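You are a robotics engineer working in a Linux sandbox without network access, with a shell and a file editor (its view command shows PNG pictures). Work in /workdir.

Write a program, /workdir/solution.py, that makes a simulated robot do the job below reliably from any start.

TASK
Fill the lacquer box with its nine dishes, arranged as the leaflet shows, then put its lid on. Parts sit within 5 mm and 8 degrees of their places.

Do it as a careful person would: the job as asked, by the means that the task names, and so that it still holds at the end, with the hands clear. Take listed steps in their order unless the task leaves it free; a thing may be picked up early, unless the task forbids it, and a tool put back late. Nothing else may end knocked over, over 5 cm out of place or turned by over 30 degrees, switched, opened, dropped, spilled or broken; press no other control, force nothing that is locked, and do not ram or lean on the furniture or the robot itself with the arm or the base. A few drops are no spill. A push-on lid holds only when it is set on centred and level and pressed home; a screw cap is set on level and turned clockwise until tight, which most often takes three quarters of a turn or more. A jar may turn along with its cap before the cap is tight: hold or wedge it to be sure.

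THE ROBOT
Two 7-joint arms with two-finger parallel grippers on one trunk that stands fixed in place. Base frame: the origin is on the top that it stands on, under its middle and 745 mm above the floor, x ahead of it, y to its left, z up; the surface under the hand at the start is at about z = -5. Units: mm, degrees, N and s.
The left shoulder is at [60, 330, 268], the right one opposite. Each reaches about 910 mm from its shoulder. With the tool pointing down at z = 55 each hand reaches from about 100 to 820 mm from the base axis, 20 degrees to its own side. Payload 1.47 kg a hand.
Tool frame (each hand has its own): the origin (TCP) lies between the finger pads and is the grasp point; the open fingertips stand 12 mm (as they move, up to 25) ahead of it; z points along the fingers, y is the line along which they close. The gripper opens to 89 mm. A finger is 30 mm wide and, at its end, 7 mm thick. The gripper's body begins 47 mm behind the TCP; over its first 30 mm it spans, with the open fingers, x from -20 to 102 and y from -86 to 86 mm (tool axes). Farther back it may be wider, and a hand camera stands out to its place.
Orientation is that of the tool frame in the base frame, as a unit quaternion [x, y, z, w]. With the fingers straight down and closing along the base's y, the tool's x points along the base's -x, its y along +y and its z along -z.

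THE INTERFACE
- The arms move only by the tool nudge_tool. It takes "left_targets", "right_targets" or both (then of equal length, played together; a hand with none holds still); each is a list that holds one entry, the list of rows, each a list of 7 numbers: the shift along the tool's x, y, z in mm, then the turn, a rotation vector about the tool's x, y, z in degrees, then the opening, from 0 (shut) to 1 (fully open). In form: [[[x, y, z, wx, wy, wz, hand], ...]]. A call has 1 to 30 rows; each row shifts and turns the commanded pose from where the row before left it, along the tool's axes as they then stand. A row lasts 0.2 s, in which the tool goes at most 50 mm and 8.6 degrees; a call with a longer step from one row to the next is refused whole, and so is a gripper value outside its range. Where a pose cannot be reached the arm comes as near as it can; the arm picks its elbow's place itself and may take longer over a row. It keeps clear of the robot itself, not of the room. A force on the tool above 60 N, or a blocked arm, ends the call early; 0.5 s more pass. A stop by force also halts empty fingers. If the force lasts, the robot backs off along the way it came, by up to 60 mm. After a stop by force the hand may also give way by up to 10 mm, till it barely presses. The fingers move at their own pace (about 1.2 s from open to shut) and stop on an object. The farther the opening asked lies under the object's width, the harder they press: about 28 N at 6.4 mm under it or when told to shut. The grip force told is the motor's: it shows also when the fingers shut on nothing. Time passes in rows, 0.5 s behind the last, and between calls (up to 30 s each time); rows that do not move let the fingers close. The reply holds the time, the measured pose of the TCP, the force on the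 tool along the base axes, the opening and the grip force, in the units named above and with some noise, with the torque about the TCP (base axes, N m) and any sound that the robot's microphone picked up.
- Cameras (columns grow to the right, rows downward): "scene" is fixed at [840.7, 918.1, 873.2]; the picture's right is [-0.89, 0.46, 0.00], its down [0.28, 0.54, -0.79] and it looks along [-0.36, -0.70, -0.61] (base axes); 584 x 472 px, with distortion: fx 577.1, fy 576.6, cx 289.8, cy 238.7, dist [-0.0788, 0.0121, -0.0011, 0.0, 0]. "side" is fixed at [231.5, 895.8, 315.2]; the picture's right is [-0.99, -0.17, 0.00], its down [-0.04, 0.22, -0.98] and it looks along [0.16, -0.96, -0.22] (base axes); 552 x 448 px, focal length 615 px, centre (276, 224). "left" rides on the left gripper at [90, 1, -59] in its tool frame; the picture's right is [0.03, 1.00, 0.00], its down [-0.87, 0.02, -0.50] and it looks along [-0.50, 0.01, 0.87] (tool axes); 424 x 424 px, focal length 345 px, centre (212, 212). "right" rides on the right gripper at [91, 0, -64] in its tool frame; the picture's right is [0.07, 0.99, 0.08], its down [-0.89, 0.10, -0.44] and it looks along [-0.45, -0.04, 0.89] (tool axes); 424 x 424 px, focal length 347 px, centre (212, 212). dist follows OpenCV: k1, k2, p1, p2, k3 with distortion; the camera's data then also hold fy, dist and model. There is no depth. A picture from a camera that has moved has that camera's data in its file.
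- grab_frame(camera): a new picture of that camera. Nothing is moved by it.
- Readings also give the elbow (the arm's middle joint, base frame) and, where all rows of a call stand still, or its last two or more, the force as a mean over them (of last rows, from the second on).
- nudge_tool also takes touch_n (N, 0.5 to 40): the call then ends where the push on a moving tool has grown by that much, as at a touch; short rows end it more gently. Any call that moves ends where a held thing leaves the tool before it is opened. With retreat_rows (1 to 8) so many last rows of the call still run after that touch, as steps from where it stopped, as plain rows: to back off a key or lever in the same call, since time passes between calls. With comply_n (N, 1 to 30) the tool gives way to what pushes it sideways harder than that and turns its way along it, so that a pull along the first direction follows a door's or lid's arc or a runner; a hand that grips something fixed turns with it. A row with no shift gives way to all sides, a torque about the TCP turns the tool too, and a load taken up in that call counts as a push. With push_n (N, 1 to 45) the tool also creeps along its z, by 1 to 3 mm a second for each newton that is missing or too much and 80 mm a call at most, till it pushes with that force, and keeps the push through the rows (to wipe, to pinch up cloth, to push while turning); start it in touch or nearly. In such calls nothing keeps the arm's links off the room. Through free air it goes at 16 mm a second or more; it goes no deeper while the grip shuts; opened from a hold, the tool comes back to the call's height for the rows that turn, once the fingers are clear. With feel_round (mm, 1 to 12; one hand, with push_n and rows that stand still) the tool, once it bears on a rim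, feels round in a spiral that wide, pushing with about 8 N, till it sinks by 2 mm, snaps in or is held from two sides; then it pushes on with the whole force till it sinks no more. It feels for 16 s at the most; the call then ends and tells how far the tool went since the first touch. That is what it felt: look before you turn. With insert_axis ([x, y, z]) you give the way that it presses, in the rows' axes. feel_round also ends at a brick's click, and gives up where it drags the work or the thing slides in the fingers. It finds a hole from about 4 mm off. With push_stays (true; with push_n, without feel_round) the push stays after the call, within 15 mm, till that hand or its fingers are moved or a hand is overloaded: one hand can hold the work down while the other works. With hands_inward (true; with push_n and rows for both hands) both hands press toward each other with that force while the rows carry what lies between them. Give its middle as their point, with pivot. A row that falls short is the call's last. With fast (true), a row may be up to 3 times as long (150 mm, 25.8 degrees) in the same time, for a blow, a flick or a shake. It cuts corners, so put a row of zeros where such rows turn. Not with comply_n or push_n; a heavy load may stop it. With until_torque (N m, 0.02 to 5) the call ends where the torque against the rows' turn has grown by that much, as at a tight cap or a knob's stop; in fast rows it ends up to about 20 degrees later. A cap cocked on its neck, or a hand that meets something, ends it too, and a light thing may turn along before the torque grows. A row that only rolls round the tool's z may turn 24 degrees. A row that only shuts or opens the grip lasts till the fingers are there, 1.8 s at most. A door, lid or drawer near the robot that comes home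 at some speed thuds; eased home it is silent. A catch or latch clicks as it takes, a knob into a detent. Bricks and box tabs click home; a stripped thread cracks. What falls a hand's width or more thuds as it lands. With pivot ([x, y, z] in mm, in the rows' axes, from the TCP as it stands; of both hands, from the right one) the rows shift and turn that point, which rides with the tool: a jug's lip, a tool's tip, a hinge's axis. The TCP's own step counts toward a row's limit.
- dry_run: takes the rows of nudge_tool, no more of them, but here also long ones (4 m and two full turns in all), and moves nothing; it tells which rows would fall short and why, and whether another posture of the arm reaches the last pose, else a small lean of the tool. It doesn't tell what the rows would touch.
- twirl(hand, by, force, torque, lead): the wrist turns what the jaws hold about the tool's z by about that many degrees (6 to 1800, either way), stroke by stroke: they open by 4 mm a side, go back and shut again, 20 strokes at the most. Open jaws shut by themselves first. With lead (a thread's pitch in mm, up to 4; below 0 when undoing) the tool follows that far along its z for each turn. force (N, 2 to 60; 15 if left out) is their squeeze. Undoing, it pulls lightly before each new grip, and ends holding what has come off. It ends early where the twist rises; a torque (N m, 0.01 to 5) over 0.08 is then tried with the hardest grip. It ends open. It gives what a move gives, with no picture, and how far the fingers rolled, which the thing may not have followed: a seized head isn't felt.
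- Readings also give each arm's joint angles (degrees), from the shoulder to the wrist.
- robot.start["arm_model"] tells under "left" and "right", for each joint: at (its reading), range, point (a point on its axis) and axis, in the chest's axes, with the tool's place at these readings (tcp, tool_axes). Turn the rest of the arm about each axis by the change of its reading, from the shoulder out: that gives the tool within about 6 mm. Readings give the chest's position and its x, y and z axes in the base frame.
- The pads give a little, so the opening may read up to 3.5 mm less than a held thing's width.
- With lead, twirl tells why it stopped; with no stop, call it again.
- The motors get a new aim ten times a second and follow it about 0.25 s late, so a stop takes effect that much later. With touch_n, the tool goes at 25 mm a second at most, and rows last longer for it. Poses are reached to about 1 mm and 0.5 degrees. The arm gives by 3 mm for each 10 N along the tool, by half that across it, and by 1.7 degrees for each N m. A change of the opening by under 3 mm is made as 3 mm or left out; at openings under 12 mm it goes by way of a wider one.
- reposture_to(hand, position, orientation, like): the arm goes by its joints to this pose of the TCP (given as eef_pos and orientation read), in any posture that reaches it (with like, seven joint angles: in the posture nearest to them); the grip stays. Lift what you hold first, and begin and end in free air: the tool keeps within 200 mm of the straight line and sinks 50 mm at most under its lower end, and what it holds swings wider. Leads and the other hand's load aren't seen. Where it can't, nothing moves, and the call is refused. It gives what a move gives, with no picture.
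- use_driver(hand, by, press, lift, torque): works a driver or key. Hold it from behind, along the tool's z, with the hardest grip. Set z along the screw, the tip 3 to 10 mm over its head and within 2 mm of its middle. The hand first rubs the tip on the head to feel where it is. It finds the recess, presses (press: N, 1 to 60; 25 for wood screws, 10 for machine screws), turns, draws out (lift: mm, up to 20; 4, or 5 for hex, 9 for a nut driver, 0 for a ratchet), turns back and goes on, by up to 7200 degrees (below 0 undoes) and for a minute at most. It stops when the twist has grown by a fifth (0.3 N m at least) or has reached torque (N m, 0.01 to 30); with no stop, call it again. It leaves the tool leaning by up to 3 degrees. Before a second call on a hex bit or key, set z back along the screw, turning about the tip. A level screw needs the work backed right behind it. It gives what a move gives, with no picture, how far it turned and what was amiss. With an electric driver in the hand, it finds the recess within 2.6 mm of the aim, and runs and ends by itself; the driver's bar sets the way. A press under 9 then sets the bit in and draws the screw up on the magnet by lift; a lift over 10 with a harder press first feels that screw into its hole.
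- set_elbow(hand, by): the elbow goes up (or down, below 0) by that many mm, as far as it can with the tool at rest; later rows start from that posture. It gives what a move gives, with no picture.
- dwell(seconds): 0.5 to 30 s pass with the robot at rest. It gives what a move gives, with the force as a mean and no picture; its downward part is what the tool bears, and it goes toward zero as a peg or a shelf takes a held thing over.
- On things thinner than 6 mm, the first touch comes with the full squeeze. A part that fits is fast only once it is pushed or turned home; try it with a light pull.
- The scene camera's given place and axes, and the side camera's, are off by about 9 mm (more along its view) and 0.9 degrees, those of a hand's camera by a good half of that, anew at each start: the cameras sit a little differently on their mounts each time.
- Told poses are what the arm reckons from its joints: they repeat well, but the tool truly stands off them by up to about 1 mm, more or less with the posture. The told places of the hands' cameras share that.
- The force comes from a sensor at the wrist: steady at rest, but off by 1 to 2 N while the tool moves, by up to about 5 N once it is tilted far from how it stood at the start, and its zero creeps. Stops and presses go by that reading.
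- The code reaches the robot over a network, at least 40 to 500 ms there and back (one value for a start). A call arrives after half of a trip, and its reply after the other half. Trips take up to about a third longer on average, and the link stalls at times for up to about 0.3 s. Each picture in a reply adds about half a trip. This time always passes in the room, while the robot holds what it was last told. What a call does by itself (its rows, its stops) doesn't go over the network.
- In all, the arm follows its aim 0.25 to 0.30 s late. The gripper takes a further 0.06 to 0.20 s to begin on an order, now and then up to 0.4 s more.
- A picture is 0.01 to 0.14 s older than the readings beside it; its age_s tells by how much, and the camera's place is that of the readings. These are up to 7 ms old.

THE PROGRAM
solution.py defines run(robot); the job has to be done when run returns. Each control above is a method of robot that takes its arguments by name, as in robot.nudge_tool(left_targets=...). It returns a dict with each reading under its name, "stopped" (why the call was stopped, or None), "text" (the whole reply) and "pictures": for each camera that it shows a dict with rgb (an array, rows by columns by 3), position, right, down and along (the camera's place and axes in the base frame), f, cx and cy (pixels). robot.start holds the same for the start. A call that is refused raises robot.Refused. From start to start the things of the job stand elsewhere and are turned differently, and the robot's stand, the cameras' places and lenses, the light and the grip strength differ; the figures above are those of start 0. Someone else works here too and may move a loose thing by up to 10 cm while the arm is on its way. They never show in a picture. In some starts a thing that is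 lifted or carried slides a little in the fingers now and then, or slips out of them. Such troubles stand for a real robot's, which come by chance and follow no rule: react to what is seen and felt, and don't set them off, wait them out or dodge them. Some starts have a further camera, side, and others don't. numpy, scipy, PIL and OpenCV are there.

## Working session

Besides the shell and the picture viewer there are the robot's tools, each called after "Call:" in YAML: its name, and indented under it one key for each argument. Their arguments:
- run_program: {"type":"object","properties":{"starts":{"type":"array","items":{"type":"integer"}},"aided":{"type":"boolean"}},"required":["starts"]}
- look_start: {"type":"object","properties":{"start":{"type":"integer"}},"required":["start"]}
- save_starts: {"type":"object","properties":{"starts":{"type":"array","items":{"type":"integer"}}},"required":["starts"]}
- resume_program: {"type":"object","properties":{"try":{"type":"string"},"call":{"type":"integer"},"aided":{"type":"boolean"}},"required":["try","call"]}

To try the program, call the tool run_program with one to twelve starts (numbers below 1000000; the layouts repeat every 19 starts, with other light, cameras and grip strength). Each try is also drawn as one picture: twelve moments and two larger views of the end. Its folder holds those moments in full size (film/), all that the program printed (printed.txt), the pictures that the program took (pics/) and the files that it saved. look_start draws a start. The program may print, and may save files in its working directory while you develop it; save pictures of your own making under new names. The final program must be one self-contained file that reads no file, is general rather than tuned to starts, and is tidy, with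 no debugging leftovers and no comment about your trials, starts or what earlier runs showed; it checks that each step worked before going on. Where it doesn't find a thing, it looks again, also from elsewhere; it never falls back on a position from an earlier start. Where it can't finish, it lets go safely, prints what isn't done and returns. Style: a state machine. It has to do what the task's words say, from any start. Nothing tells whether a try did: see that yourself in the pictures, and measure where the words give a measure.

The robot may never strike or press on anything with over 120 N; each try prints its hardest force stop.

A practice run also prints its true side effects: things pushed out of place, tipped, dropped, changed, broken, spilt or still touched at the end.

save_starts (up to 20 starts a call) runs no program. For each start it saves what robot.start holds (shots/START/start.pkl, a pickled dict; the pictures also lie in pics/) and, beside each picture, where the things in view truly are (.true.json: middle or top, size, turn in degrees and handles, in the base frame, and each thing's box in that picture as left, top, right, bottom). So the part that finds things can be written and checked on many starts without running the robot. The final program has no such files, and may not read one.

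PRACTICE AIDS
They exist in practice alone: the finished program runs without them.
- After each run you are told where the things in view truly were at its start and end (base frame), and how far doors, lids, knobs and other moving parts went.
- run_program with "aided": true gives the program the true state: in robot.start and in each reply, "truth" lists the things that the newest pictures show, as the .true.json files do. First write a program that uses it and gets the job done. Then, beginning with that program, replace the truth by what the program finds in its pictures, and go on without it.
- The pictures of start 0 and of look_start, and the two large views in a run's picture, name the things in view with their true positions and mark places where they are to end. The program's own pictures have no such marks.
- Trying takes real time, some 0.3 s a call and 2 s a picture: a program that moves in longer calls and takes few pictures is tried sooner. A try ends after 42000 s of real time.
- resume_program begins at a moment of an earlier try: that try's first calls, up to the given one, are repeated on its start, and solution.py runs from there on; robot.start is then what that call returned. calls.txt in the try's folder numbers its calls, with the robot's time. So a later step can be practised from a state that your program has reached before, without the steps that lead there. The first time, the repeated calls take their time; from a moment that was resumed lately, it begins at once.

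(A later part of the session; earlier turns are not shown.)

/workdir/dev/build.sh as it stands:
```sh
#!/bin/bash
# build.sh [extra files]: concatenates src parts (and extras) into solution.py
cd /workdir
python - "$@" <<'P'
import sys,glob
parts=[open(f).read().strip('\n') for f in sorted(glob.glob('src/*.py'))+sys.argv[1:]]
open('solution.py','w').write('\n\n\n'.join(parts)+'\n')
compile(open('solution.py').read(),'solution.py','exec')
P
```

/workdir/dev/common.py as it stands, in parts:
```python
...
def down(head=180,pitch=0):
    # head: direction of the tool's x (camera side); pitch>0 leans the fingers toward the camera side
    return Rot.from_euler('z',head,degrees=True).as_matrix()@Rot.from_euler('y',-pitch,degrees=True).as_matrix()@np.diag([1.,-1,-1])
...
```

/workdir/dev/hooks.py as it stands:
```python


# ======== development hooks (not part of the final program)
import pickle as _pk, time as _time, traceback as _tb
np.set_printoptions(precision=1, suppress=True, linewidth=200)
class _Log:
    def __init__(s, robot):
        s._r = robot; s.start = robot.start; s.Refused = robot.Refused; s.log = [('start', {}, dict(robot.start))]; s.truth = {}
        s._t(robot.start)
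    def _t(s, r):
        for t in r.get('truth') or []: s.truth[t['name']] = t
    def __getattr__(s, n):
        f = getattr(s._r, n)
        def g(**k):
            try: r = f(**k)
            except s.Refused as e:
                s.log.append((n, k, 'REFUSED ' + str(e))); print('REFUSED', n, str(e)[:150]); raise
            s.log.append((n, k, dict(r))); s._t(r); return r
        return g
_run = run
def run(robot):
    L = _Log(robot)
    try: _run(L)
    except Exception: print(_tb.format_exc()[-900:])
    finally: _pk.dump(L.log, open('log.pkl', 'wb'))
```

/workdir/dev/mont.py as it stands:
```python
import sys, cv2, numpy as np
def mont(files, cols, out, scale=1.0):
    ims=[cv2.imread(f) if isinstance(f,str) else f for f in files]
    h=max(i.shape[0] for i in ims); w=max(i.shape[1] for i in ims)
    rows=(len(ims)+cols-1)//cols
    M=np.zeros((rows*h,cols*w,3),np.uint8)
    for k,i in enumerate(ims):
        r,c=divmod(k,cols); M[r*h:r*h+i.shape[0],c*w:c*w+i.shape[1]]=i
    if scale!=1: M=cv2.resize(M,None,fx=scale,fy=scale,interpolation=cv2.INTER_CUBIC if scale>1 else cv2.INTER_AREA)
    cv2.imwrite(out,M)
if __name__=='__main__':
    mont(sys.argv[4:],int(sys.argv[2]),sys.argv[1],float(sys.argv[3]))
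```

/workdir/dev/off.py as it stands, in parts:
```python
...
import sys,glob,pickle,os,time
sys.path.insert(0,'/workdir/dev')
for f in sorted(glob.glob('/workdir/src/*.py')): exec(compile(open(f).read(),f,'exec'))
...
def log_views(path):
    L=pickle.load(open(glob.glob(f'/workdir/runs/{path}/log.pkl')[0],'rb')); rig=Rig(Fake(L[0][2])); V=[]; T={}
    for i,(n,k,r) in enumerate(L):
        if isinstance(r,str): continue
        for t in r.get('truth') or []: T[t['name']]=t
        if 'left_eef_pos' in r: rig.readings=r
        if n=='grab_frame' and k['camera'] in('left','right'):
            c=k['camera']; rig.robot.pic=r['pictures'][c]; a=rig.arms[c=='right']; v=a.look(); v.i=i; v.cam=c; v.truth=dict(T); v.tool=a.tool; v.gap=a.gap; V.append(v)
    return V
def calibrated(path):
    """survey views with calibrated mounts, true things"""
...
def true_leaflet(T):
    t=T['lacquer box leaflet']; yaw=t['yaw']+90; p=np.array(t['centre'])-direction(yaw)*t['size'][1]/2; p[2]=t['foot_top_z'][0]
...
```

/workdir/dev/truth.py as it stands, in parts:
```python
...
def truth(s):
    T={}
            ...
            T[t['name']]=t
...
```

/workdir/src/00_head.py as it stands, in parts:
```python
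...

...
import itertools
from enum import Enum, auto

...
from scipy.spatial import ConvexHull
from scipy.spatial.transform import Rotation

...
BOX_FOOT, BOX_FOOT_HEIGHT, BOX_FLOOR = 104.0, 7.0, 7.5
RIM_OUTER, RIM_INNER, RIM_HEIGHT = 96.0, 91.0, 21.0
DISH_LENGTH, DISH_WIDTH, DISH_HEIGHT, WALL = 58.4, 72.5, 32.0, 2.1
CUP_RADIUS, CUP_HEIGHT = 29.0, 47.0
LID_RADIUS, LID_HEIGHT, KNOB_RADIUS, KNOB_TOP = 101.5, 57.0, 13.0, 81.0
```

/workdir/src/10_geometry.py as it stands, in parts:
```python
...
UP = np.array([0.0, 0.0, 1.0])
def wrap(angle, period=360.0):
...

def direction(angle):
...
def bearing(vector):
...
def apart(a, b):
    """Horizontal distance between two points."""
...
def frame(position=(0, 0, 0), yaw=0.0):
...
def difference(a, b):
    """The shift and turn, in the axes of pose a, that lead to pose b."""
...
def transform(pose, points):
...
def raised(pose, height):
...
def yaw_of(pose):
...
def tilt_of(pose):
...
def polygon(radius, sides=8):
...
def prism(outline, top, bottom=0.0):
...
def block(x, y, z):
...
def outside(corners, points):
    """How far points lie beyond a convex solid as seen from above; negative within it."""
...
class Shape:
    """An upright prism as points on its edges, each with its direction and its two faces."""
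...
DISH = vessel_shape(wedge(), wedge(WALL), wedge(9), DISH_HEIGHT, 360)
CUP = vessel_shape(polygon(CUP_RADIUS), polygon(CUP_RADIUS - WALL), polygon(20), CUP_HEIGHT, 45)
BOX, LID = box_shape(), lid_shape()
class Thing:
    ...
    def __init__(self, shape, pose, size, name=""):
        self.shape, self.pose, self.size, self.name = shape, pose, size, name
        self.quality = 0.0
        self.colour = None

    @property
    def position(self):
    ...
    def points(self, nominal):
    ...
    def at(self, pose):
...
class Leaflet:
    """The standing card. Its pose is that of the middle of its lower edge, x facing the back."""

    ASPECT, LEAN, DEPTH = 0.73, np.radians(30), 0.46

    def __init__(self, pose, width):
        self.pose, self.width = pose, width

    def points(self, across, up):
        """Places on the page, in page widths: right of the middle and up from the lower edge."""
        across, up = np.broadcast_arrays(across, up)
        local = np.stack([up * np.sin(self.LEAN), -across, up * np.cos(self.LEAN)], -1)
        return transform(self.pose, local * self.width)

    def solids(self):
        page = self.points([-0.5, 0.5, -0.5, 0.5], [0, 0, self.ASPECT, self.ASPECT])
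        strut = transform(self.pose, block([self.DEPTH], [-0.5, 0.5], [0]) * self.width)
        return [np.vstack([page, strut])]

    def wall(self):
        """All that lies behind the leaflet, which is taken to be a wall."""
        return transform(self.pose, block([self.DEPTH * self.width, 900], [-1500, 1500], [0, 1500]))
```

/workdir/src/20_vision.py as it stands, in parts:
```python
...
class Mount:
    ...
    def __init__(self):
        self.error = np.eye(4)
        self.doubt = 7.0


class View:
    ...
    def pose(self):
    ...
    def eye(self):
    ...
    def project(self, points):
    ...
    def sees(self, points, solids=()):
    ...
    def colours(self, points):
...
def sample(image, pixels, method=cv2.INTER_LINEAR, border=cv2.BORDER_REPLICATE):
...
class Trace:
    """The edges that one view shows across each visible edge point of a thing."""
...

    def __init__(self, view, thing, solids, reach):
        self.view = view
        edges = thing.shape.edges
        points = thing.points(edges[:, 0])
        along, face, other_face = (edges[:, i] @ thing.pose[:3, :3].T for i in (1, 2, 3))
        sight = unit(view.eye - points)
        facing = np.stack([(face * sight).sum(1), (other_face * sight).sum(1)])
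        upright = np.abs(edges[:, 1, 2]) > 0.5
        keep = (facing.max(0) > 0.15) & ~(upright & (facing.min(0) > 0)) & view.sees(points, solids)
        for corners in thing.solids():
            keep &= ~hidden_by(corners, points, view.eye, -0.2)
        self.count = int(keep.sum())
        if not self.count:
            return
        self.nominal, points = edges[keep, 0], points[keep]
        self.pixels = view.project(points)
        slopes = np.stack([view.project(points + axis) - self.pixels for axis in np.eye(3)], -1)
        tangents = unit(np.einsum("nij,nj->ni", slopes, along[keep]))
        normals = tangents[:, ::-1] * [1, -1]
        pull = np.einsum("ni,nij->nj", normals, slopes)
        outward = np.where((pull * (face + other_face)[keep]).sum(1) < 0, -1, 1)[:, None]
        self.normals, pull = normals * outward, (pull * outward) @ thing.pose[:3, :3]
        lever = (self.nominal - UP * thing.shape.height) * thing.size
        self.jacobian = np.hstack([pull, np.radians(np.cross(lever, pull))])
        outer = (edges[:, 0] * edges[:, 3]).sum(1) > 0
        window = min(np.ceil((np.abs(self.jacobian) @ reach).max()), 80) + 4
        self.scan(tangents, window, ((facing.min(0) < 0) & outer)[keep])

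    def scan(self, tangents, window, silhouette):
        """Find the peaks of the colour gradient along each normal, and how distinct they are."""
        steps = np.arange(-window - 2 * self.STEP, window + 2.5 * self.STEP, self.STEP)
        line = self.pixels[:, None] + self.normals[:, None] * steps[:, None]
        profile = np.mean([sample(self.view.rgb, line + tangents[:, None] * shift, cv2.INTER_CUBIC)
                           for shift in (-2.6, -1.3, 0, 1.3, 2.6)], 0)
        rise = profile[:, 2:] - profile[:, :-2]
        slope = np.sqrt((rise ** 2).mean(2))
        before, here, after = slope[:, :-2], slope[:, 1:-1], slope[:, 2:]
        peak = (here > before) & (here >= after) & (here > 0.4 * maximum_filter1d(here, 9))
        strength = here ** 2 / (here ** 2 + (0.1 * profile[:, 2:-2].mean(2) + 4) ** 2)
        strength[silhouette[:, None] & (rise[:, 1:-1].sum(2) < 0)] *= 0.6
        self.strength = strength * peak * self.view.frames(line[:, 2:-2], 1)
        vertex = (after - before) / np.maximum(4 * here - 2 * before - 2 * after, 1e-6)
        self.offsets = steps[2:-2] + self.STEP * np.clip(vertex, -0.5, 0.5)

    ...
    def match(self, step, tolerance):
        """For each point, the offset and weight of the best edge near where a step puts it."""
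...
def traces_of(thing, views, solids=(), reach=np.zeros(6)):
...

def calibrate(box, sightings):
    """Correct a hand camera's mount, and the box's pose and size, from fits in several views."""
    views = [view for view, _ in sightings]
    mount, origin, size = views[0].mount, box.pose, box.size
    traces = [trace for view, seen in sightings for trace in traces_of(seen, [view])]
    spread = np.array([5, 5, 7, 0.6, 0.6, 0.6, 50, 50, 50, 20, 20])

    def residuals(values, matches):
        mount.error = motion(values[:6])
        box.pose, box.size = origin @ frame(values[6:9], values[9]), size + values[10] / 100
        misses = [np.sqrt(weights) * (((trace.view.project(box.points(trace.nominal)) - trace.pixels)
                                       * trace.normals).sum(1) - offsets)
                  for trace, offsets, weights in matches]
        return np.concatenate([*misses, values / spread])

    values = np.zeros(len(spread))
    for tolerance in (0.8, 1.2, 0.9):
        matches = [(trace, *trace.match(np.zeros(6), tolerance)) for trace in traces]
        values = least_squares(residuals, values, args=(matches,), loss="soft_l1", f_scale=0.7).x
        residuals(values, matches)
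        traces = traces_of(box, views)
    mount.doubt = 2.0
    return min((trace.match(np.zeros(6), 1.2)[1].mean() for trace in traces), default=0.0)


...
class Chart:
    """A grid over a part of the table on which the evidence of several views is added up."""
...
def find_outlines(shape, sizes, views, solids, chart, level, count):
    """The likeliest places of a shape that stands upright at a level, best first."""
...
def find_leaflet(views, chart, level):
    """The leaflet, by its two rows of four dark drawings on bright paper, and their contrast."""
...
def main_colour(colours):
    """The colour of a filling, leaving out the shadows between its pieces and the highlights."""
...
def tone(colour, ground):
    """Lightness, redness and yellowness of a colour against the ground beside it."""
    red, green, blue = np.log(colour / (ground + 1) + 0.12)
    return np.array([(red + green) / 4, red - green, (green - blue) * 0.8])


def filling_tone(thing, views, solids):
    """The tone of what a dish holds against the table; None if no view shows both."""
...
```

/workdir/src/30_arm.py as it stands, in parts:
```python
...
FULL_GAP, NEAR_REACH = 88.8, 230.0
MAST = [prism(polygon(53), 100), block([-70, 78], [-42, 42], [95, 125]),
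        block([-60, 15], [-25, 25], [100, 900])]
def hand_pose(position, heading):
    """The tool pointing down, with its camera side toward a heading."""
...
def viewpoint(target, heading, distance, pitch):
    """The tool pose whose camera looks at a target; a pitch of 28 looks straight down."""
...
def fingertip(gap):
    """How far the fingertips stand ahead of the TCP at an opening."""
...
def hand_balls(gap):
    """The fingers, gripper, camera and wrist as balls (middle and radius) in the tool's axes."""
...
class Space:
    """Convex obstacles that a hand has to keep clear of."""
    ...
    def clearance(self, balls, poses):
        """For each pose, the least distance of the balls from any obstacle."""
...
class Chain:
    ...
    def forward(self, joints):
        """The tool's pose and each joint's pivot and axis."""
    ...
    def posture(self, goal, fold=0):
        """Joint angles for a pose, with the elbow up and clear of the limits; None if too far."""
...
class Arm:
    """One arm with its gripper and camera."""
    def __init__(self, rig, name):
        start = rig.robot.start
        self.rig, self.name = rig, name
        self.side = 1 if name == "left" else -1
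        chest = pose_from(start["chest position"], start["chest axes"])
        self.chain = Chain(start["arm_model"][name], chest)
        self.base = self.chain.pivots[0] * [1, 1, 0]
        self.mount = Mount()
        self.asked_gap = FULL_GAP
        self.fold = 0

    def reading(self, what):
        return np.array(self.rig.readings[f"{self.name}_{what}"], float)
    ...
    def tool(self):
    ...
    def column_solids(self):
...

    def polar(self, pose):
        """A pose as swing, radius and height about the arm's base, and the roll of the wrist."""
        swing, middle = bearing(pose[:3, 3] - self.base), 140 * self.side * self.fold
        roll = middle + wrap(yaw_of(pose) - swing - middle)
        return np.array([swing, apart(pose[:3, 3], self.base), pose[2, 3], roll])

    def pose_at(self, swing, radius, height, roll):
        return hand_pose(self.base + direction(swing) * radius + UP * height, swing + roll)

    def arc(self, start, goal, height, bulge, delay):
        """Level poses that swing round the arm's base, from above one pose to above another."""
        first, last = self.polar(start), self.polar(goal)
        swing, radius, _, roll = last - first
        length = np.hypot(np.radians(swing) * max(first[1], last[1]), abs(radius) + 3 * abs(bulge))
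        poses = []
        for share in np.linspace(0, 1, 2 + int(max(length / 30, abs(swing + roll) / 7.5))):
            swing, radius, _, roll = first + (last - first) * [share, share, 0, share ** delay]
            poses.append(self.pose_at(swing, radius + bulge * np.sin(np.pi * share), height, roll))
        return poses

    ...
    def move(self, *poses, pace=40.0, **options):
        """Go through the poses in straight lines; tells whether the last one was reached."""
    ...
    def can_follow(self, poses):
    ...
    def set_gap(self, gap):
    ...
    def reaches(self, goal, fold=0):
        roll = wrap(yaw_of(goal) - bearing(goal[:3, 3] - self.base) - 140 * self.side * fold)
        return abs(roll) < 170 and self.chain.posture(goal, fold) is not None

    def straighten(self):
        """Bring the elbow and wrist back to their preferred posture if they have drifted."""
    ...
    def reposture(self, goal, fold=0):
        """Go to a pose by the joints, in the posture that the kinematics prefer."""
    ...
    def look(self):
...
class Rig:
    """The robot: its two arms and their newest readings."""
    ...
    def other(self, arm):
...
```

View /workdir/view/a.png

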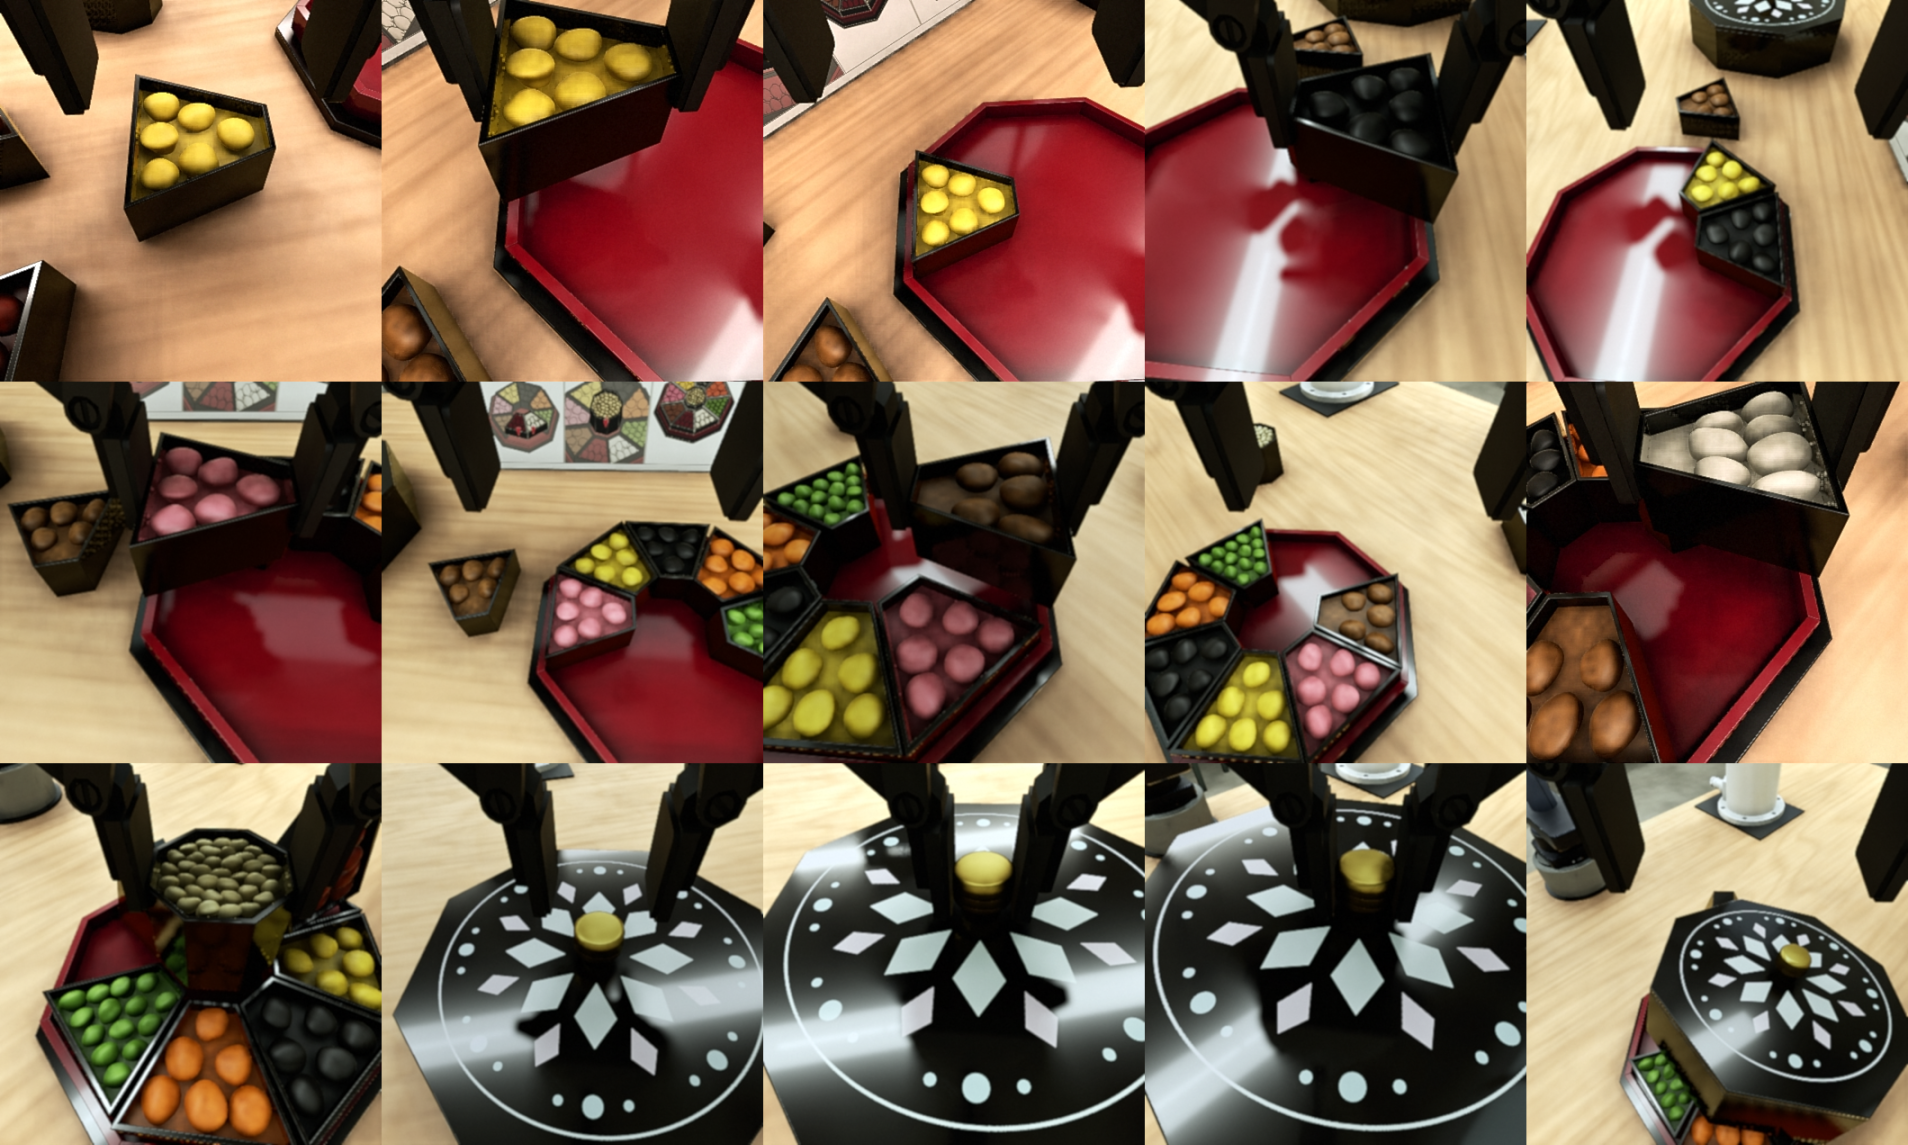

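```bash
cd /workdir && python - <<'E'
s=open('src/20_vision.py').read()
s=s.replace("np.array([(red + green) / 4, red - green, (green - blue) * 0.8])","np.array([(red + green) / 3, red - green, (green - blue) * 0.6])")
s=s.replace('''        self.scan(tangents, window, ((facing.min(0) < 0) & outer)[keep])''','''        breadth = np.clip(1.7 * view.focal[0] / np.linalg.norm(view.eye - points[0]), 2.5, 5)
        self.scan(tangents * breadth, window, ((facing.min(0) < 0) & outer)[keep])''')
s=s.replace("for shift in (-2.6, -1.3, 0, 1.3, 2.6)], 0)","for shift in np.linspace(-1, 1, 7)], 0)")
s=s.replace("(0.1 * profile[:, 2:-2].mean(2) + 4)","(0.09 * profile[:, 2:-2].mean(2) + 2)")
s+='''

def read_ring(leaflet, view):
    """The fillings in the leaflet's drawing from above, clockwise from the top; None if unclear."""
    steps = np.linspace(-0.18, 0.18, 181)
    page = leaflet.points(*np.meshgrid(0.365 + steps, 0.15 - steps))
    seen = view.sees(page.reshape(-1, 3)).reshape(page.shape[:2])
    if seen.mean() < 0.5:
        return None
    image = sample(view.rgb, view.project(page))
    paper = main_colour(image[seen])
    ink = ((image[..., 1] < 0.55 * paper[1]) & seen).astype(np.uint8)
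    for contour in cv2.findContours(ink, cv2.RETR_LIST, cv2.CHAIN_APPROX_NONE)[0]:
        hull = cv2.convexHull(contour)
        left, top, width, height = cv2.boundingRect(hull)
        middle, radii = np.array([left + width / 2, top + height / 2]), np.array([width, height]) / 2
        if np.abs(radii - 51).max() > 11 or np.abs(middle - 90).max() > 32:
            continue
        tones = []
        for slot in range(8):
            rays = direction(45.0 * slot - 90 + np.linspace(-11, 11, 7))[:, :2]
            spots = middle + radii * rays * np.linspace(0.42, 0.75, 9)[:, None, None]
            tones.append(tone(main_colour(sample(image, spots).reshape(-1, 3)), paper))
        known = np.array(list(FILLINGS.values()))
        misfit = cdist(tones - np.mean(tones, 0), known - known.mean(0))
        slots, kinds = linear_sum_assignment(misfit ** 2)
        if misfit[slots, kinds].max() < 0.4:
            return [list(FILLINGS)[kind] for kind in kinds]
    return None
'''
open('src/20_vision.py','w').write(s)
s=open('src/00_head.py').read()
s=s.replace("from scipy.spatial.transform","from scipy.spatial.distance import cdist\nfrom scipy.spatial.transform")
s+='''RING_RADIUS = 60.5

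# Lightness, redness and yellowness of each wedge's filling.
FILLINGS = {
    "apricot dish": (-0.03, 0.35, 0.21), "berry dish": (0.0, 0.28, -0.26),
    "ginkgo dish": (-0.28, -0.34, 0.31), "jujube dish": (-0.52, 0.6, -0.08),
    "pollen dish": (0.13, -0.02, 0.32), "rice dish": (0.16, -0.12, -0.16),
    "sesame dish": (-0.68, -0.08, -0.12), "walnut dish": (-0.31, 0.24, 0.03),
}
# The order of the leaflet's steps, as slots counted clockwise from the top of its drawing.
SLOT_ORDER = (7, 0, 1, 2, 6, 5, 3, 4)
'''
open('src/00_head.py','w').write(s)
E
cd dev && cat > t.py <<'E'
from off import *
for n in('011_start21','011_start34','011_start27',1,2,3,5,7,8,11,14,15,16,17,18):
    V,T,TT,out=calibrated(n); L,c=find_leaflet(V[:10],Chart((450,0),(550,800),8),-5)
    R=[read_ring(L,v) for v in V]; print(n,[(i,''.join(x[0] for x in r)) for i,r in enumerate(R) if r])
V,T,TT,out=calibrated('011_start27'); L=true_leaflet(T); pg=L.points(*np.meshgrid(np.linspace(-.5,.5,1000),np.linspace(.73,0,730)))
v=max(V,key=lambda v:v.sees(pg[::20,::20].reshape(-1,3)).mean()); cv2.imwrite('/workdir/view/a.png',sample(v.rgb,v.project(pg),cv2.INTER_CUBIC)[...,::-1])
E
python t.py
```

```text
011_start21 [(0, 'sagrjwbp'), (1, 'sagrjwbp'), (3, 'sagrjwbp'), (4, 'sagrjwbp'), (5, 'wagrbjps'), (9, 'sagrjwbp'), (20, 'sagrjwbp')]
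011_start34 [(4, 'sagrjwbp'), (5, 'sagrjwbp'), (6, 'sagrjwbp'), (7, 'sagrjwbp'), (8, 'sagrjwbp'), (17, 'sagrjwbp'), (20, 'sagrjwbp')]
011_start27 [(0, 'sagrjwbp'), (4, 'sagrjwbp'), (5, 'sagrjwbp'), (9, 'sagrjwbp'), (14, 'sagrjwbp'), (19, 'sagrjwbp'), (20, 'sagrjwbp')]
1 [(1, 'sagrjwbp'), (8, 'sagrjwbp'), (9, 'sagrjwbp')]
2 [(0, 'sagrjwbp'), (8, 'sagrjwbp'), (9, 'sagrjwbp')]
3 [(1, 'sagrjwbp'), (8, 'sagrjwbp'), (9, 'sagrjwbp')]
5 [(1, 'sagrjwbp'), (8, 'sagrjwbp')]
7 [(1, 'sagrjwbp'), (3, 'sagrjwbp'), (8, 'sagrjwbp'), (9, 'sagrjwbp')]
8 [(1, 'sagrjwbp'), (8, 'sagrjwbp'), (9, 'sagrjwbp')]
11 [(1, 'sagrjwbp'), (8, 'sagrjwbp')]
14 [(1, 'sagrjwbp'), (8, 'sagrjwbp')]
15 [(1, 'sagrjwbp'), (3, 'sagrjwbp'), (5, 'sagrjwbp'), (7, 'sagrjwbp'), (9, 'sagrjwbp')]
16 [(1, 'sagrjwbp'), (3, 'sagrjwbp'), (8, 'sagrjwbp'), (9, 'sagrjwbp')]
17 [(1, 'sagrjwbp'), (8, 'sagrjwbp'), (9, 'sagrjwbp')]
18 [(1, 'sagrjwbp'), (8, 'sagrjwbp'), (9, 'sagrjwbp')][ WARN:0@34.973] global loadsave.cpp:1063 imwrite_ Unsupported depth image for selected encoder is fallbacked to CV_8U.
```

View /workdir/view/a.png

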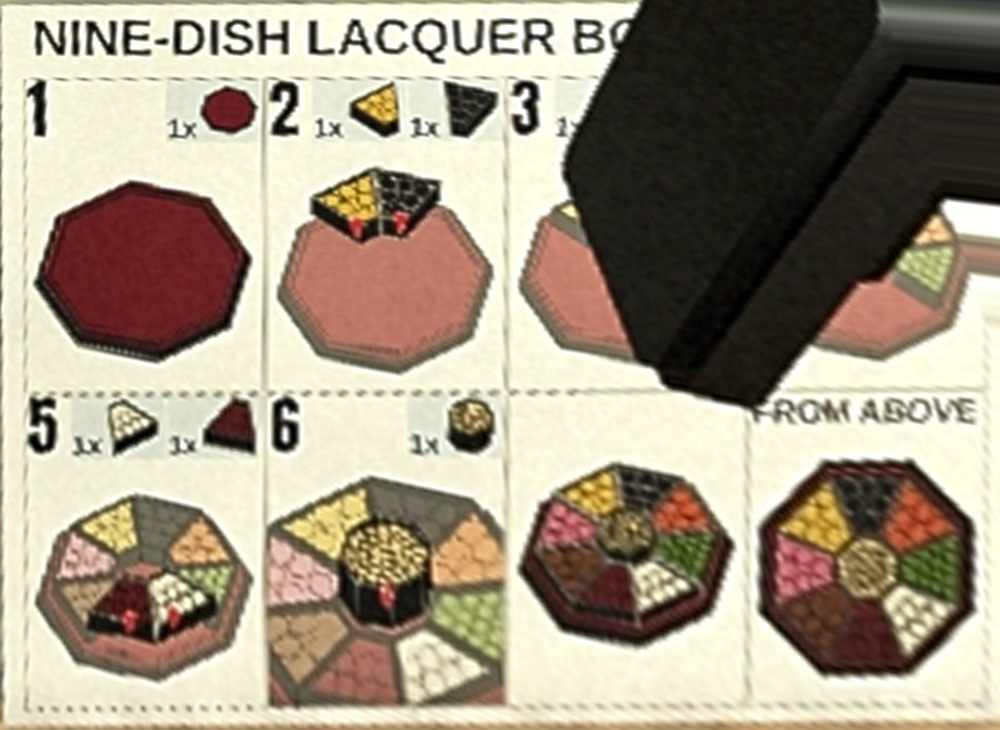

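```bash
cd /workdir && cat > src/40_table.py <<'E'
# ---------------------------------------------------------------- what stands where

FOUND, CONFIRMED = 0.52, 0.42
CUP_NAME, LID_NAME = "pine nut cup", "lid"
SHAPES = {LID_NAME: LID, CUP_NAME: CUP, **dict.fromkeys(FILLINGS, DISH)}


class Table:
    """What is known of the leaflet, the box and the parts."""

    def __init__(self, rig):
        self.fixtures = [MAST[0]] + [arm.base + prism(polygon(62, 4), 15) for arm in rig.arms]
        self.leaflet = self.box = None
        self.parts, self.places, self.lost = {}, {}, {}

    @property
    def level(self):
        return self.box.position[2] if self.box else -5.0

    def missing(self):
        return [name for name in SHAPES if name not in self.parts]

    def forget(self, part):
        self.parts.pop(part.name, None)
        self.lost[part.name] = part

    def solids(self, without=None):
        things = [self.leaflet, self.box, *self.parts.values()]
        return [solid for thing in things if thing and thing is not without for solid in thing.solids()]

    def obstacles(self, without=None):
        """All that a hand may meet; while a part is missing it may be anywhere on the table."""
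        top = self.level + (KNOB_TOP + 10 if self.missing() else 0)
        surface = block([-600, 1400], [-1400, 1400], [top - 200, top])
        return self.solids(without) + [surface] + ([self.leaflet.wall()] if self.leaflet else [])

    def in_box(self, without=None):
        """The dishes that stand in the box or lie on it."""
        return [part for part in self.parts.values() if part is not without and part.shape is not LID
                and apart(part.position, self.box.position) < (BOX_FOOT + 25) * part.size]

    def arrange(self, ring):
        """Lay out the places in the box, the top of the drawing on the side toward the leaflet."""
        turn = 45 * round((yaw_of(self.leaflet.pose) - yaw_of(self.box.pose)) / 45)
        size = self.box.size
        slot = frame(np.array([RING_RADIUS, 0, BOX_FLOOR]) * size)
        self.places = {ring[i]: frame(yaw=turn - 45 * i) @ slot for i in SLOT_ORDER}
        self.places[CUP_NAME] = frame(UP * BOX_FLOOR * size)
        self.places[LID_NAME] = frame(UP * BOX_FOOT_HEIGHT * size)

    def seated(self, name):
        if name not in self.parts or name not in self.places:
            return False
        part = self.parts[name]
        error = np.linalg.inv(self.box.pose @ self.places[name]) @ part.pose
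        turn = abs(wrap(yaw_of(error), part.shape.period))
        return np.linalg.norm(error[:3, 3]) < 4.2 and max(turn, tilt_of(error)) < 5

    def crowded_side(self, name):
        """1 or -1 if a dish's place has a neighbour only on its +y or its -y side, else 0."""
        to_place = np.linalg.inv(self.places[name])
        offsets = [(to_place @ self.places[other])[:3, 3] for other in FILLINGS
                   if other != name and self.seated(other)]
        return sum(np.sign(offset[1]) for offset in offsets if np.linalg.norm(offset) < 55)

    def move_box(self, seen, held=None):
        change = seen.pose @ np.linalg.inv(self.box.pose)
        for thing in [*self.in_box(held), self.box]:
            thing.pose = change @ thing.pose

    def find_box(self, views):
        """Find the empty box, of unknown size, by its outline and its red floor."""
        def likeness(box):
            floor = box.points(block(range(-60, 61, 15), range(-60, 61, 15), [BOX_FLOOR]))
            red, green, _ = np.vstack([view.colours(floor)[view.sees(floor)] for view in views]).T
            return box.quality * (red > 1.6 * green + 10).sum() / (len(red) + 1)

        chart = Chart((380, 0), (430, 650), 4, self.fixtures)
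        sizes = np.arange(0.92, 1.1, 0.04)
        boxes = find_outlines(BOX, sizes, views, self.leaflet.solids(), chart, self.level, 4)
        self.box = max((box for box in boxes if likeness(box) > 0.08), key=likeness, default=None)

    def follow_box(self, views, held=None):
        """Measure the box again, also if it has been moved; tells whether it was found."""
        def measure(guess, reach):
            change = guess.pose @ np.linalg.inv(self.box.pose)
            dishes = [transform(change, part.solids()[0]) for part in self.in_box(held)]
            return fit(guess, views, reach, dishes + in_the_way)

        in_the_way = self.leaflet.solids() + (held.solids() if held else [])
        tries = [measure(self.box, [7, 7, 0, 0, 0, 4])]
        if tries[0].quality < FOUND:
            chart = Chart(self.box.position, (270, 270), 4, self.fixtures)
            guesses = find_outlines(BOX, [self.box.size], views, in_the_way, chart, self.level, 3)
            tries += [measure(guess, [18, 18, 0, 0, 0, 9]) for guess in guesses]
        best = max(tries, key=lambda box: box.quality)
        if best.quality < (CONFIRMED if best is tries[0] else FOUND):
            return False
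        turned = yaw_of(best.pose) - yaw_of(self.box.pose)
        best.pose = best.pose @ frame(yaw=wrap(turned, 45) - turned)
        if best is not tries[0] and self.in_box(held):
            best = min((best.at(best.pose @ frame(yaw=turn)) for turn in (0, 45, -45)),
                       key=lambda box: self.colour_misfit(box, views, held))
        self.move_box(best, held)
        return True

    def colour_misfit(self, box, views, held):
        """How ill the fillings match if the box and its dishes stand at this pose."""
        change = box.pose @ np.linalg.inv(self.box.pose)
        return sum(self.misfit(part.at(change @ part.pose), views, []) for part in self.in_box(held))

    @staticmethod
    def misfit(part, views, solids):
        seen = filling_tone(part, views, solids) if part.shape is DISH else None
        return 0.3 if seen is None else np.linalg.norm(seen - FILLINGS[part.name])

    def follow_part(self, part, views, reach):
        """Measure a part again near where it should be; tells whether it is there."""
        solids = self.solids(part)
        seen = fit(part, views, reach, solids)
        if seen.quality < CONFIRMED or self.misfit(seen, views, solids) > 0.55:
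            return False
        part.pose = seen.pose
        return True

    def find_parts(self, views):
        """Find missing parts that stand free on the table, and name the dishes by their filling."""
        for shape, cell, slack, count in ((LID, 4, 20, 3), (CUP, 3, 8, 5), (DISH, 3, 8, 16)):
            names = [name for name in self.missing() if SHAPES[name] is shape]
            if not names:
                continue
            solids = self.solids()
            chart = Chart((380, 0), (540, 850), cell, solids + self.fixtures + [self.leaflet.wall()])
            found = []
            for guess in find_outlines(shape, [self.box.size], views, solids, chart, self.level, count):
                thing = fit(guess, views, [slack, slack, 0, 0, 0, 12], solids)
                if thing.quality > FOUND and mostly_seen(thing, views, solids):
                    thing.quality += guess.quality
                    found.append(thing)
            found = [a for a in found if not any(
                b.quality > a.quality and apart(a.position, b.position) < 40 for b in found)]
            misfits = np.zeros((len(found), len(names)))
            for row, thing in zip(misfits, found if shape is DISH else []):
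                seen = filling_tone(thing, views, solids)
                row[:] = 9 if seen is None else cdist([seen], [FILLINGS[name] for name in names])
            costs = 4 * misfits ** 2 - np.array([thing.quality for thing in found])[:, None]
            for i, j in zip(*linear_sum_assignment(costs)):
                if misfits[i, j] < 0.4:
                    self.add(found[i], names[j])

    def add(self, part, name):
        part.name = name
        self.parts[name] = part
        self.lost.pop(name, None)

    def find_fallen(self, name, views):
        pass

    def free_spots(self, part):
        """Places with room for a part, within the area that the things show to be table."""
        solids = self.solids(part) + self.fixtures
        spots = Chart((350, 0), (400, 700), 20).grid.reshape(-1, 3)
        area = np.vstack(solids + part.solids())
        room = np.min([outside(corners, spots) - 25 for corners in solids] + [-outside(area, spots)], 0)
        return spots[room > part.shape.radius * part.size] + UP * self.level

    def way_in(self, part, outline):
        """The shift that leaves an outline most room between the rim and the other dishes."""
        steps = np.arange(-7, 7.1, 0.35)
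        shifts = block(steps, steps, [0])
        points = outline + shifts[:, None]
        rooms = [outside(other.solids()[0], points).min(1) for other in self.in_box(part)]
        rooms.append(-outside(self.box.points(polygon(RIM_INNER)), points).max(1))
        merit = np.minimum(np.min(rooms, 0), 3.5) - 0.03 * np.linalg.norm(shifts, axis=1)
        return shifts[merit.argmax()]
E
cat > src/50_plan.py <<'E'
# ---------------------------------------------------------------- choosing hand and grip

# For each shape: the width between the pads, and the height of the fingertips on it.
GRIPS = {DISH: (DISH_LENGTH, DISH_HEIGHT - 15), CUP: (2 * CUP_RADIUS, CUP_HEIGHT - 12),
         LID: (2 * KNOB_RADIUS, KNOB_TOP - 19)}


@dataclass
class Transfer:
    """How one hand takes a part to its place in the box, or to a spot on the table on the way."""

    arm: Arm
    turn: float
    hold: np.ndarray
    fold: int
    target: np.ndarray = None
    final: bool = True

    @property
    def key(self):
        return self.arm.name, self.turn, round(yaw_of(self.hold)), self.fold, self.final


class Planner:
    """Finds a transfer for one part that is in reach and leaves room for the hand."""

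    def __init__(self, rig, table, part, failed):
        self.rig, self.table, self.part, self.failed = rig, table, part, failed
        self.width, height = np.array(GRIPS[part.shape]) * part.size
        fixed = MAST + [solid for arm in rig.arms for solid in arm.column_solids()]
        self.space = Space(table.obstacles(part) + fixed)
        self.turns = range(0, 360, part.shape.period)
        self.place, side, headings = table.places[part.name], 0, [90]
        if part.shape is DISH:
            # Dishes are packed against the rim and their neighbour, the fingers kept off that side.
            side, headings = table.crowded_side(part.name), [90, -90]
            self.place = self.place @ frame([1.0, 0.9 * side, 0])
        self.holds = [hand_pose([0, -3.5 * side, height + fingertip(self.width)], heading)
                      for heading in headings]
        self.known = {}

    def strain(self, arm, tool, fold, spare):
        """How awkward a tool pose is; infinite if it is out of reach or has no room."""
        key = arm.name, fold, spare, *tool.round(2).ravel()
        if key not in self.known:
            balls = hand_balls(self.width + spare)
            _, radius, _, roll = arm.polar(tool, fold)
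            room = self.space.clearance(balls[balls[:, 3] > 20], [tool])[0]
            usable = (room > 8 and self.space.clearance(balls, [tool])[0] > -1
                      and arm.reaches(tool, fold) and arm.reaches(raised(tool, 70), fold))
            cost = ((radius - 440) / 250) ** 4 + (roll / 170) ** 4 + (max(45 - room, 0) / 25) ** 2
            self.known[key] = cost if usable else np.inf
        return self.known[key]

    def pick_ups(self, folds, final):
        options = []
        for arm, turn, hold, fold in itertools.product(self.rig.arms, self.turns, self.holds, folds):
            transfer = Transfer(arm, turn, hold, fold, final=final)
            cost = self.strain(arm, self.part.pose @ frame(yaw=turn) @ hold, fold, 8)
            if cost < np.inf and transfer.key not in self.failed:
                options.append((cost + 0.25 * arm.parked, transfer))
        return sorted(options, key=lambda option: option[0])

    def direct(self):
        best, least = None, np.inf
        for (cost, transfer), turn in itertools.product(self.pick_ups([0], True), self.turns):
            target = self.place @ frame(yaw=turn)
            cost += self.strain(transfer.arm, self.table.box.pose @ target @ transfer.hold, 0, 8)
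            if cost < least:
                best, least = replace(transfer, target=target), cost
        return best

    def relay(self):
        """A transfer to a free spot from which a hand can comfortably take the part to its place."""
        place = (self.table.box.pose @ self.place)[:3, 3]
        finisher = min(self.rig.arms, key=lambda arm: abs(apart(arm.base, place) - 460))
        spots = [spot for spot in self.table.free_spots(self.part)
                 if 255 < apart(spot, finisher.base) < 620]
        spots.sort(key=lambda spot: apart(spot, self.part.position) + 0.3 * apart(spot, place))
        for folds in ([0], [1, -1]):
            for _, transfer in self.pick_ups(folds, False):
                arm, hold, fold = transfer.arm, transfer.hold, transfer.fold
                roll = arm.polar(self.part.pose @ frame(yaw=transfer.turn) @ hold, fold)[3]
                roll = roll + 140 * arm.side * fold if fold else np.copysign(80, roll)
                for spot in spots:
                    if 240 < apart(spot, arm.base) < (340 if fold else 660):
                        target = frame(spot, bearing(spot - arm.base) + roll - yaw_of(hold))
                        if self.strain(arm, target @ hold, fold, 8) < 2.5:
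                            return replace(transfer, target=target)
        return None
E
cat > src/60_job.py <<'E'
# ---------------------------------------------------------------- the job

class State(Enum):
    SURVEY = auto()
    CALIBRATE = auto()
    READ_LEAFLET = auto()
    SEARCH = auto()
    CHOOSE = auto()
    APPROACH = auto()
    GRIP = auto()
    CARRY = auto()
    ALIGN = auto()
    LOWER = auto()
    RELEASE = auto()
    RECOVER = auto()
    INSPECT = auto()
    FINISH = auto()
    END = auto()


class Job:
    """The state machine: each state is the method of that name, which returns the next state."""

    STATIONS = ((-29, 265), (65, 300), (10, 450), (-65, 270))
    VISITS = {State.SURVEY: 4, State.CALIBRATE: 4, State.SEARCH: 20, State.CHOOSE: 50}
    TRIES_PER_PART, TRIES_TO_LOWER = 8, 7

    def __init__(self, robot):
        self.rig = Rig(robot)
        self.table = Table(self.rig)
        self.views = []
        self.part = self.transfer = None
        self.tries, self.failed = Counter(), defaultdict(set)
        self.visits = Counter()
        self.blocked = 0

    def run(self):
        state = State.SURVEY
        while state is not State.END:
            self.visits[state] += 1
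            if self.visits[state] > self.VISITS.get(state, np.inf):
                state = State.FINISH
            state = getattr(self, state.name.lower())()

    # ---- moving and looking

    def space(self, arm, load=None):
        return Space(self.table.obstacles(load) + self.rig.solids(arm))

    def travel(self, arm, goal, load=None):
        """Take a hand, with its load if it has one, to a pose; tells whether it got there."""
        balls = hand_balls(max(arm.gap, arm.asked_gap))
        if load:
            points = transform(np.linalg.inv(self.transfer.hold), load.shape.edges[::3, 0] * load.size)
            balls = np.vstack([balls, np.pad(points, ((0, 0), (0, 1)))])
        for _ in range(2):
            route = arm.route(arm.tool, goal, self.space(arm, load), balls)
            if route is None:
                return False
            arm.parked = False
            arrived = arm.move(*route)
            if not load:
                arm.straighten()
            if arrived or (load and not self.holding()):
                return arrived
        return False

    def roomy(self, arm, goal):
        return (apart(goal[:3, 3], arm.base) > NEAR_REACH
                and self.space(arm).clearance(hand_balls(FULL_GAP), [goal])[0] > 20 and arm.reaches(goal))

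    def park(self, arm):
        for swing, roll in itertools.product((50, 75, 25, 0), (-90, 90, -135, 135)):
            goal = arm.pose_at(swing * arm.side, 240, 330, roll * arm.side)
            if arm.parked or (self.roomy(arm, goal) and self.travel(arm, goal)):
                arm.parked = True
                return

    def refold(self, arm, fold, near):
        """Fold or unfold the wrist, at a place near a pose where the hand has room to swing."""
        swing = arm.polar(near)[0]
        for height, aside in itertools.product((200, 300), (0, 20, -20, 45, -45, 70, -70)):
            door = arm.pose_at(swing + aside, 260, height, yaw_of(near) - swing)
            if arm.fold == fold:
                break
            ends = [arm.chain.posture(door, state) for state in (arm.fold, fold)]
            if any(joints is None for joints in ends):
                continue
            sweep = [arm.chain.forward(joints)[0] for joints in np.linspace(*ends, 15)]
            if (self.space(arm).clearance(hand_balls(FULL_GAP), sweep).min() > 15
                    and self.travel(arm, door)):
                arm.reposture(door, fold)
        return arm.fold == fold

    def look_at(self, arm, target, heading, distance, pitch=0.0):
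        """A view of a point, from the side nearest to a heading that the hand can get to."""
        arm.asked_gap = FULL_GAP
        for turn in sorted(range(-160, 181, 20), key=abs):
            goal = viewpoint(target, heading + turn, distance, pitch)
            if self.roomy(arm, goal) and self.travel(arm, goal):
                return [arm.look()]
        return []

    def look_around(self, swing, radius):
        """Views all round from a station high above the table, by each hand on its own side."""
        views = []
        for arm in self.rig.arms:
            arm.asked_gap = FULL_GAP
            self.travel(arm, arm.pose_at(swing * arm.side, radius, 430, -144 * arm.side))
        for arm, roll in itertools.product(self.rig.arms, range(-144, 145, 72)):
            goal = arm.pose_at(swing * arm.side, radius, 430, roll * arm.side)
            if self.roomy(arm, goal) and self.travel(arm, goal):
                views.append(arm.look())
        return views

    def arm_for(self, point):
        """The hand best placed to work at a point; the other one makes room."""
        arm = min(self.rig.arms, key=lambda arm: abs(apart(arm.base, point) - 430) + 150 * arm.parked)
        self.park(self.rig.other(arm))
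        return arm

    # ---- the part in the hand

    @property
    def width(self):
        return GRIPS[self.part.shape][0] * self.part.size

    @property
    def goal(self):
        """The pose at which the part is to be set down."""
        return self.table.box.pose @ self.transfer.target if self.transfer.final else self.transfer.target

    def above_goal(self, height, shift=(0, 0, 0)):
        return frame(UP * height + shift) @ self.goal @ self.transfer.hold

    def hover_height(self):
        if not self.transfer.final:
            return 25.0
        return (CUP_HEIGHT if self.part.shape is LID else DISH_HEIGHT) * self.part.size + 20

    def holding(self):
        """Whether the part is still between the fingers; its pose is kept with the hand's."""
        arm = self.transfer.arm
        self.part.pose = arm.tool @ np.linalg.inv(self.transfer.hold)
        return arm.gap > arm.asked_gap + 2.5

    # ---- states

    def survey(self):
        """Find the leaflet and the box."""
        self.views = self.look_around(*self.STATIONS[(self.visits[State.SURVEY] - 1) // 2 * 2])
        leaflet, contrast = find_leaflet(self.views, Chart((450, 0), (550, 800), 8), self.table.level)
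        if contrast < 0.22:
            return State.SURVEY
        self.table.leaflet = leaflet
        self.table.find_box(self.views)
        return State.CALIBRATE if self.table.box else State.SURVEY

    def calibrate(self):
        """Look at the box from several sides with each hand, to correct its camera's mount."""
        box = self.table.box
        rounds = ((120, 260, 22), (60, 300, -15), (0, 330, 0), (-60, 260, 22), (-120, 300, -15))
        for arm in self.rig.arms:
            if arm.mount.calibrated:
                continue
            self.park(self.rig.other(arm))
            views = []
            for roll, distance, pitch in rounds:
                heading = bearing(box.position - arm.base) + roll * arm.side
                views += self.look_at(arm, box.position, heading, distance, pitch)
            if not calibrate(box, views):
                return State.SURVEY
            self.views += views
        return State.READ_LEAFLET

    def read_leaflet(self):
        """Read the arrangement until it is clear from two views more than any other reading."""
        leaflet = self.table.leaflet
        for turn in (0, 25, -25, 50, None):
            rings = Counter(filter(None, (read_ring(leaflet, view) for view in self.views)))
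            for ring, votes in rings.items():
                if 2 * votes - rings.total() >= 2:
                    self.table.arrange(ring)
                    self.table.find_parts(self.views)
                    return State.SEARCH
            if turn is not None:
                drawing = leaflet.points(*Leaflet.RING)
                heading = yaw_of(leaflet.pose) + 180 + turn
                self.views += self.look_at(self.arm_for(drawing), drawing, heading, 330, -15)
        print("The leaflet could not be read.")
        return State.FINISH

    def search(self):
        """Look for missing parts where they last were, then all over the table."""
        table = self.table
        for name in list(table.lost):
            views = []
            for turn, distance in ((0, 330), (110, 300), (-110, 380)):
                if name not in table.lost:
                    break
                spot = table.lost[name].position * [1, 1, 0]
                arm = self.arm_for(spot)
                views += self.look_at(arm, spot, bearing(spot - arm.base) + turn, distance, 8)
                if views and apart(spot, table.box.position) < 200:
                    table.follow_box(views)
                table.find_parts(views)
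                if name in table.lost and len(views) > 1:
                    table.find_fallen(name, views)
        for station in self.STATIONS[0 if table.lost else 1:]:
            if table.missing():
                table.find_parts(self.look_around(*station))
        if table.missing():
            print("Not found:", ", ".join(table.missing()))
            return State.FINISH
        return State.CHOOSE

    def choose(self):
        """Take the next part in the leaflet's order, but first any that lies wrongly in the box."""
        table = self.table
        strays = sorted(table.in_box(), key=lambda part: -part.position[2])
        waiting = [part for part in strays + [table.parts[name] for name in table.places]
                   if not table.seated(part.name)]
        if not waiting:
            return State.FINISH
        self.part = part = waiting[0]
        self.tries[part.name] += 1
        planner = Planner(self.rig, table, part, self.failed[part.name])
        self.transfer = planner.direct() or planner.relay()
        if not self.transfer or self.tries[part.name] > self.TRIES_PER_PART:
            print(f"Found no way to put the {part.name} in its place.")
            return State.FINISH
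        return State.APPROACH

    def approach(self):
        """Go above the part, see exactly where it is and check that the arm can go on from there."""
        part, transfer, arm = self.part, self.transfer, self.transfer.arm
        self.park(self.rig.other(arm))
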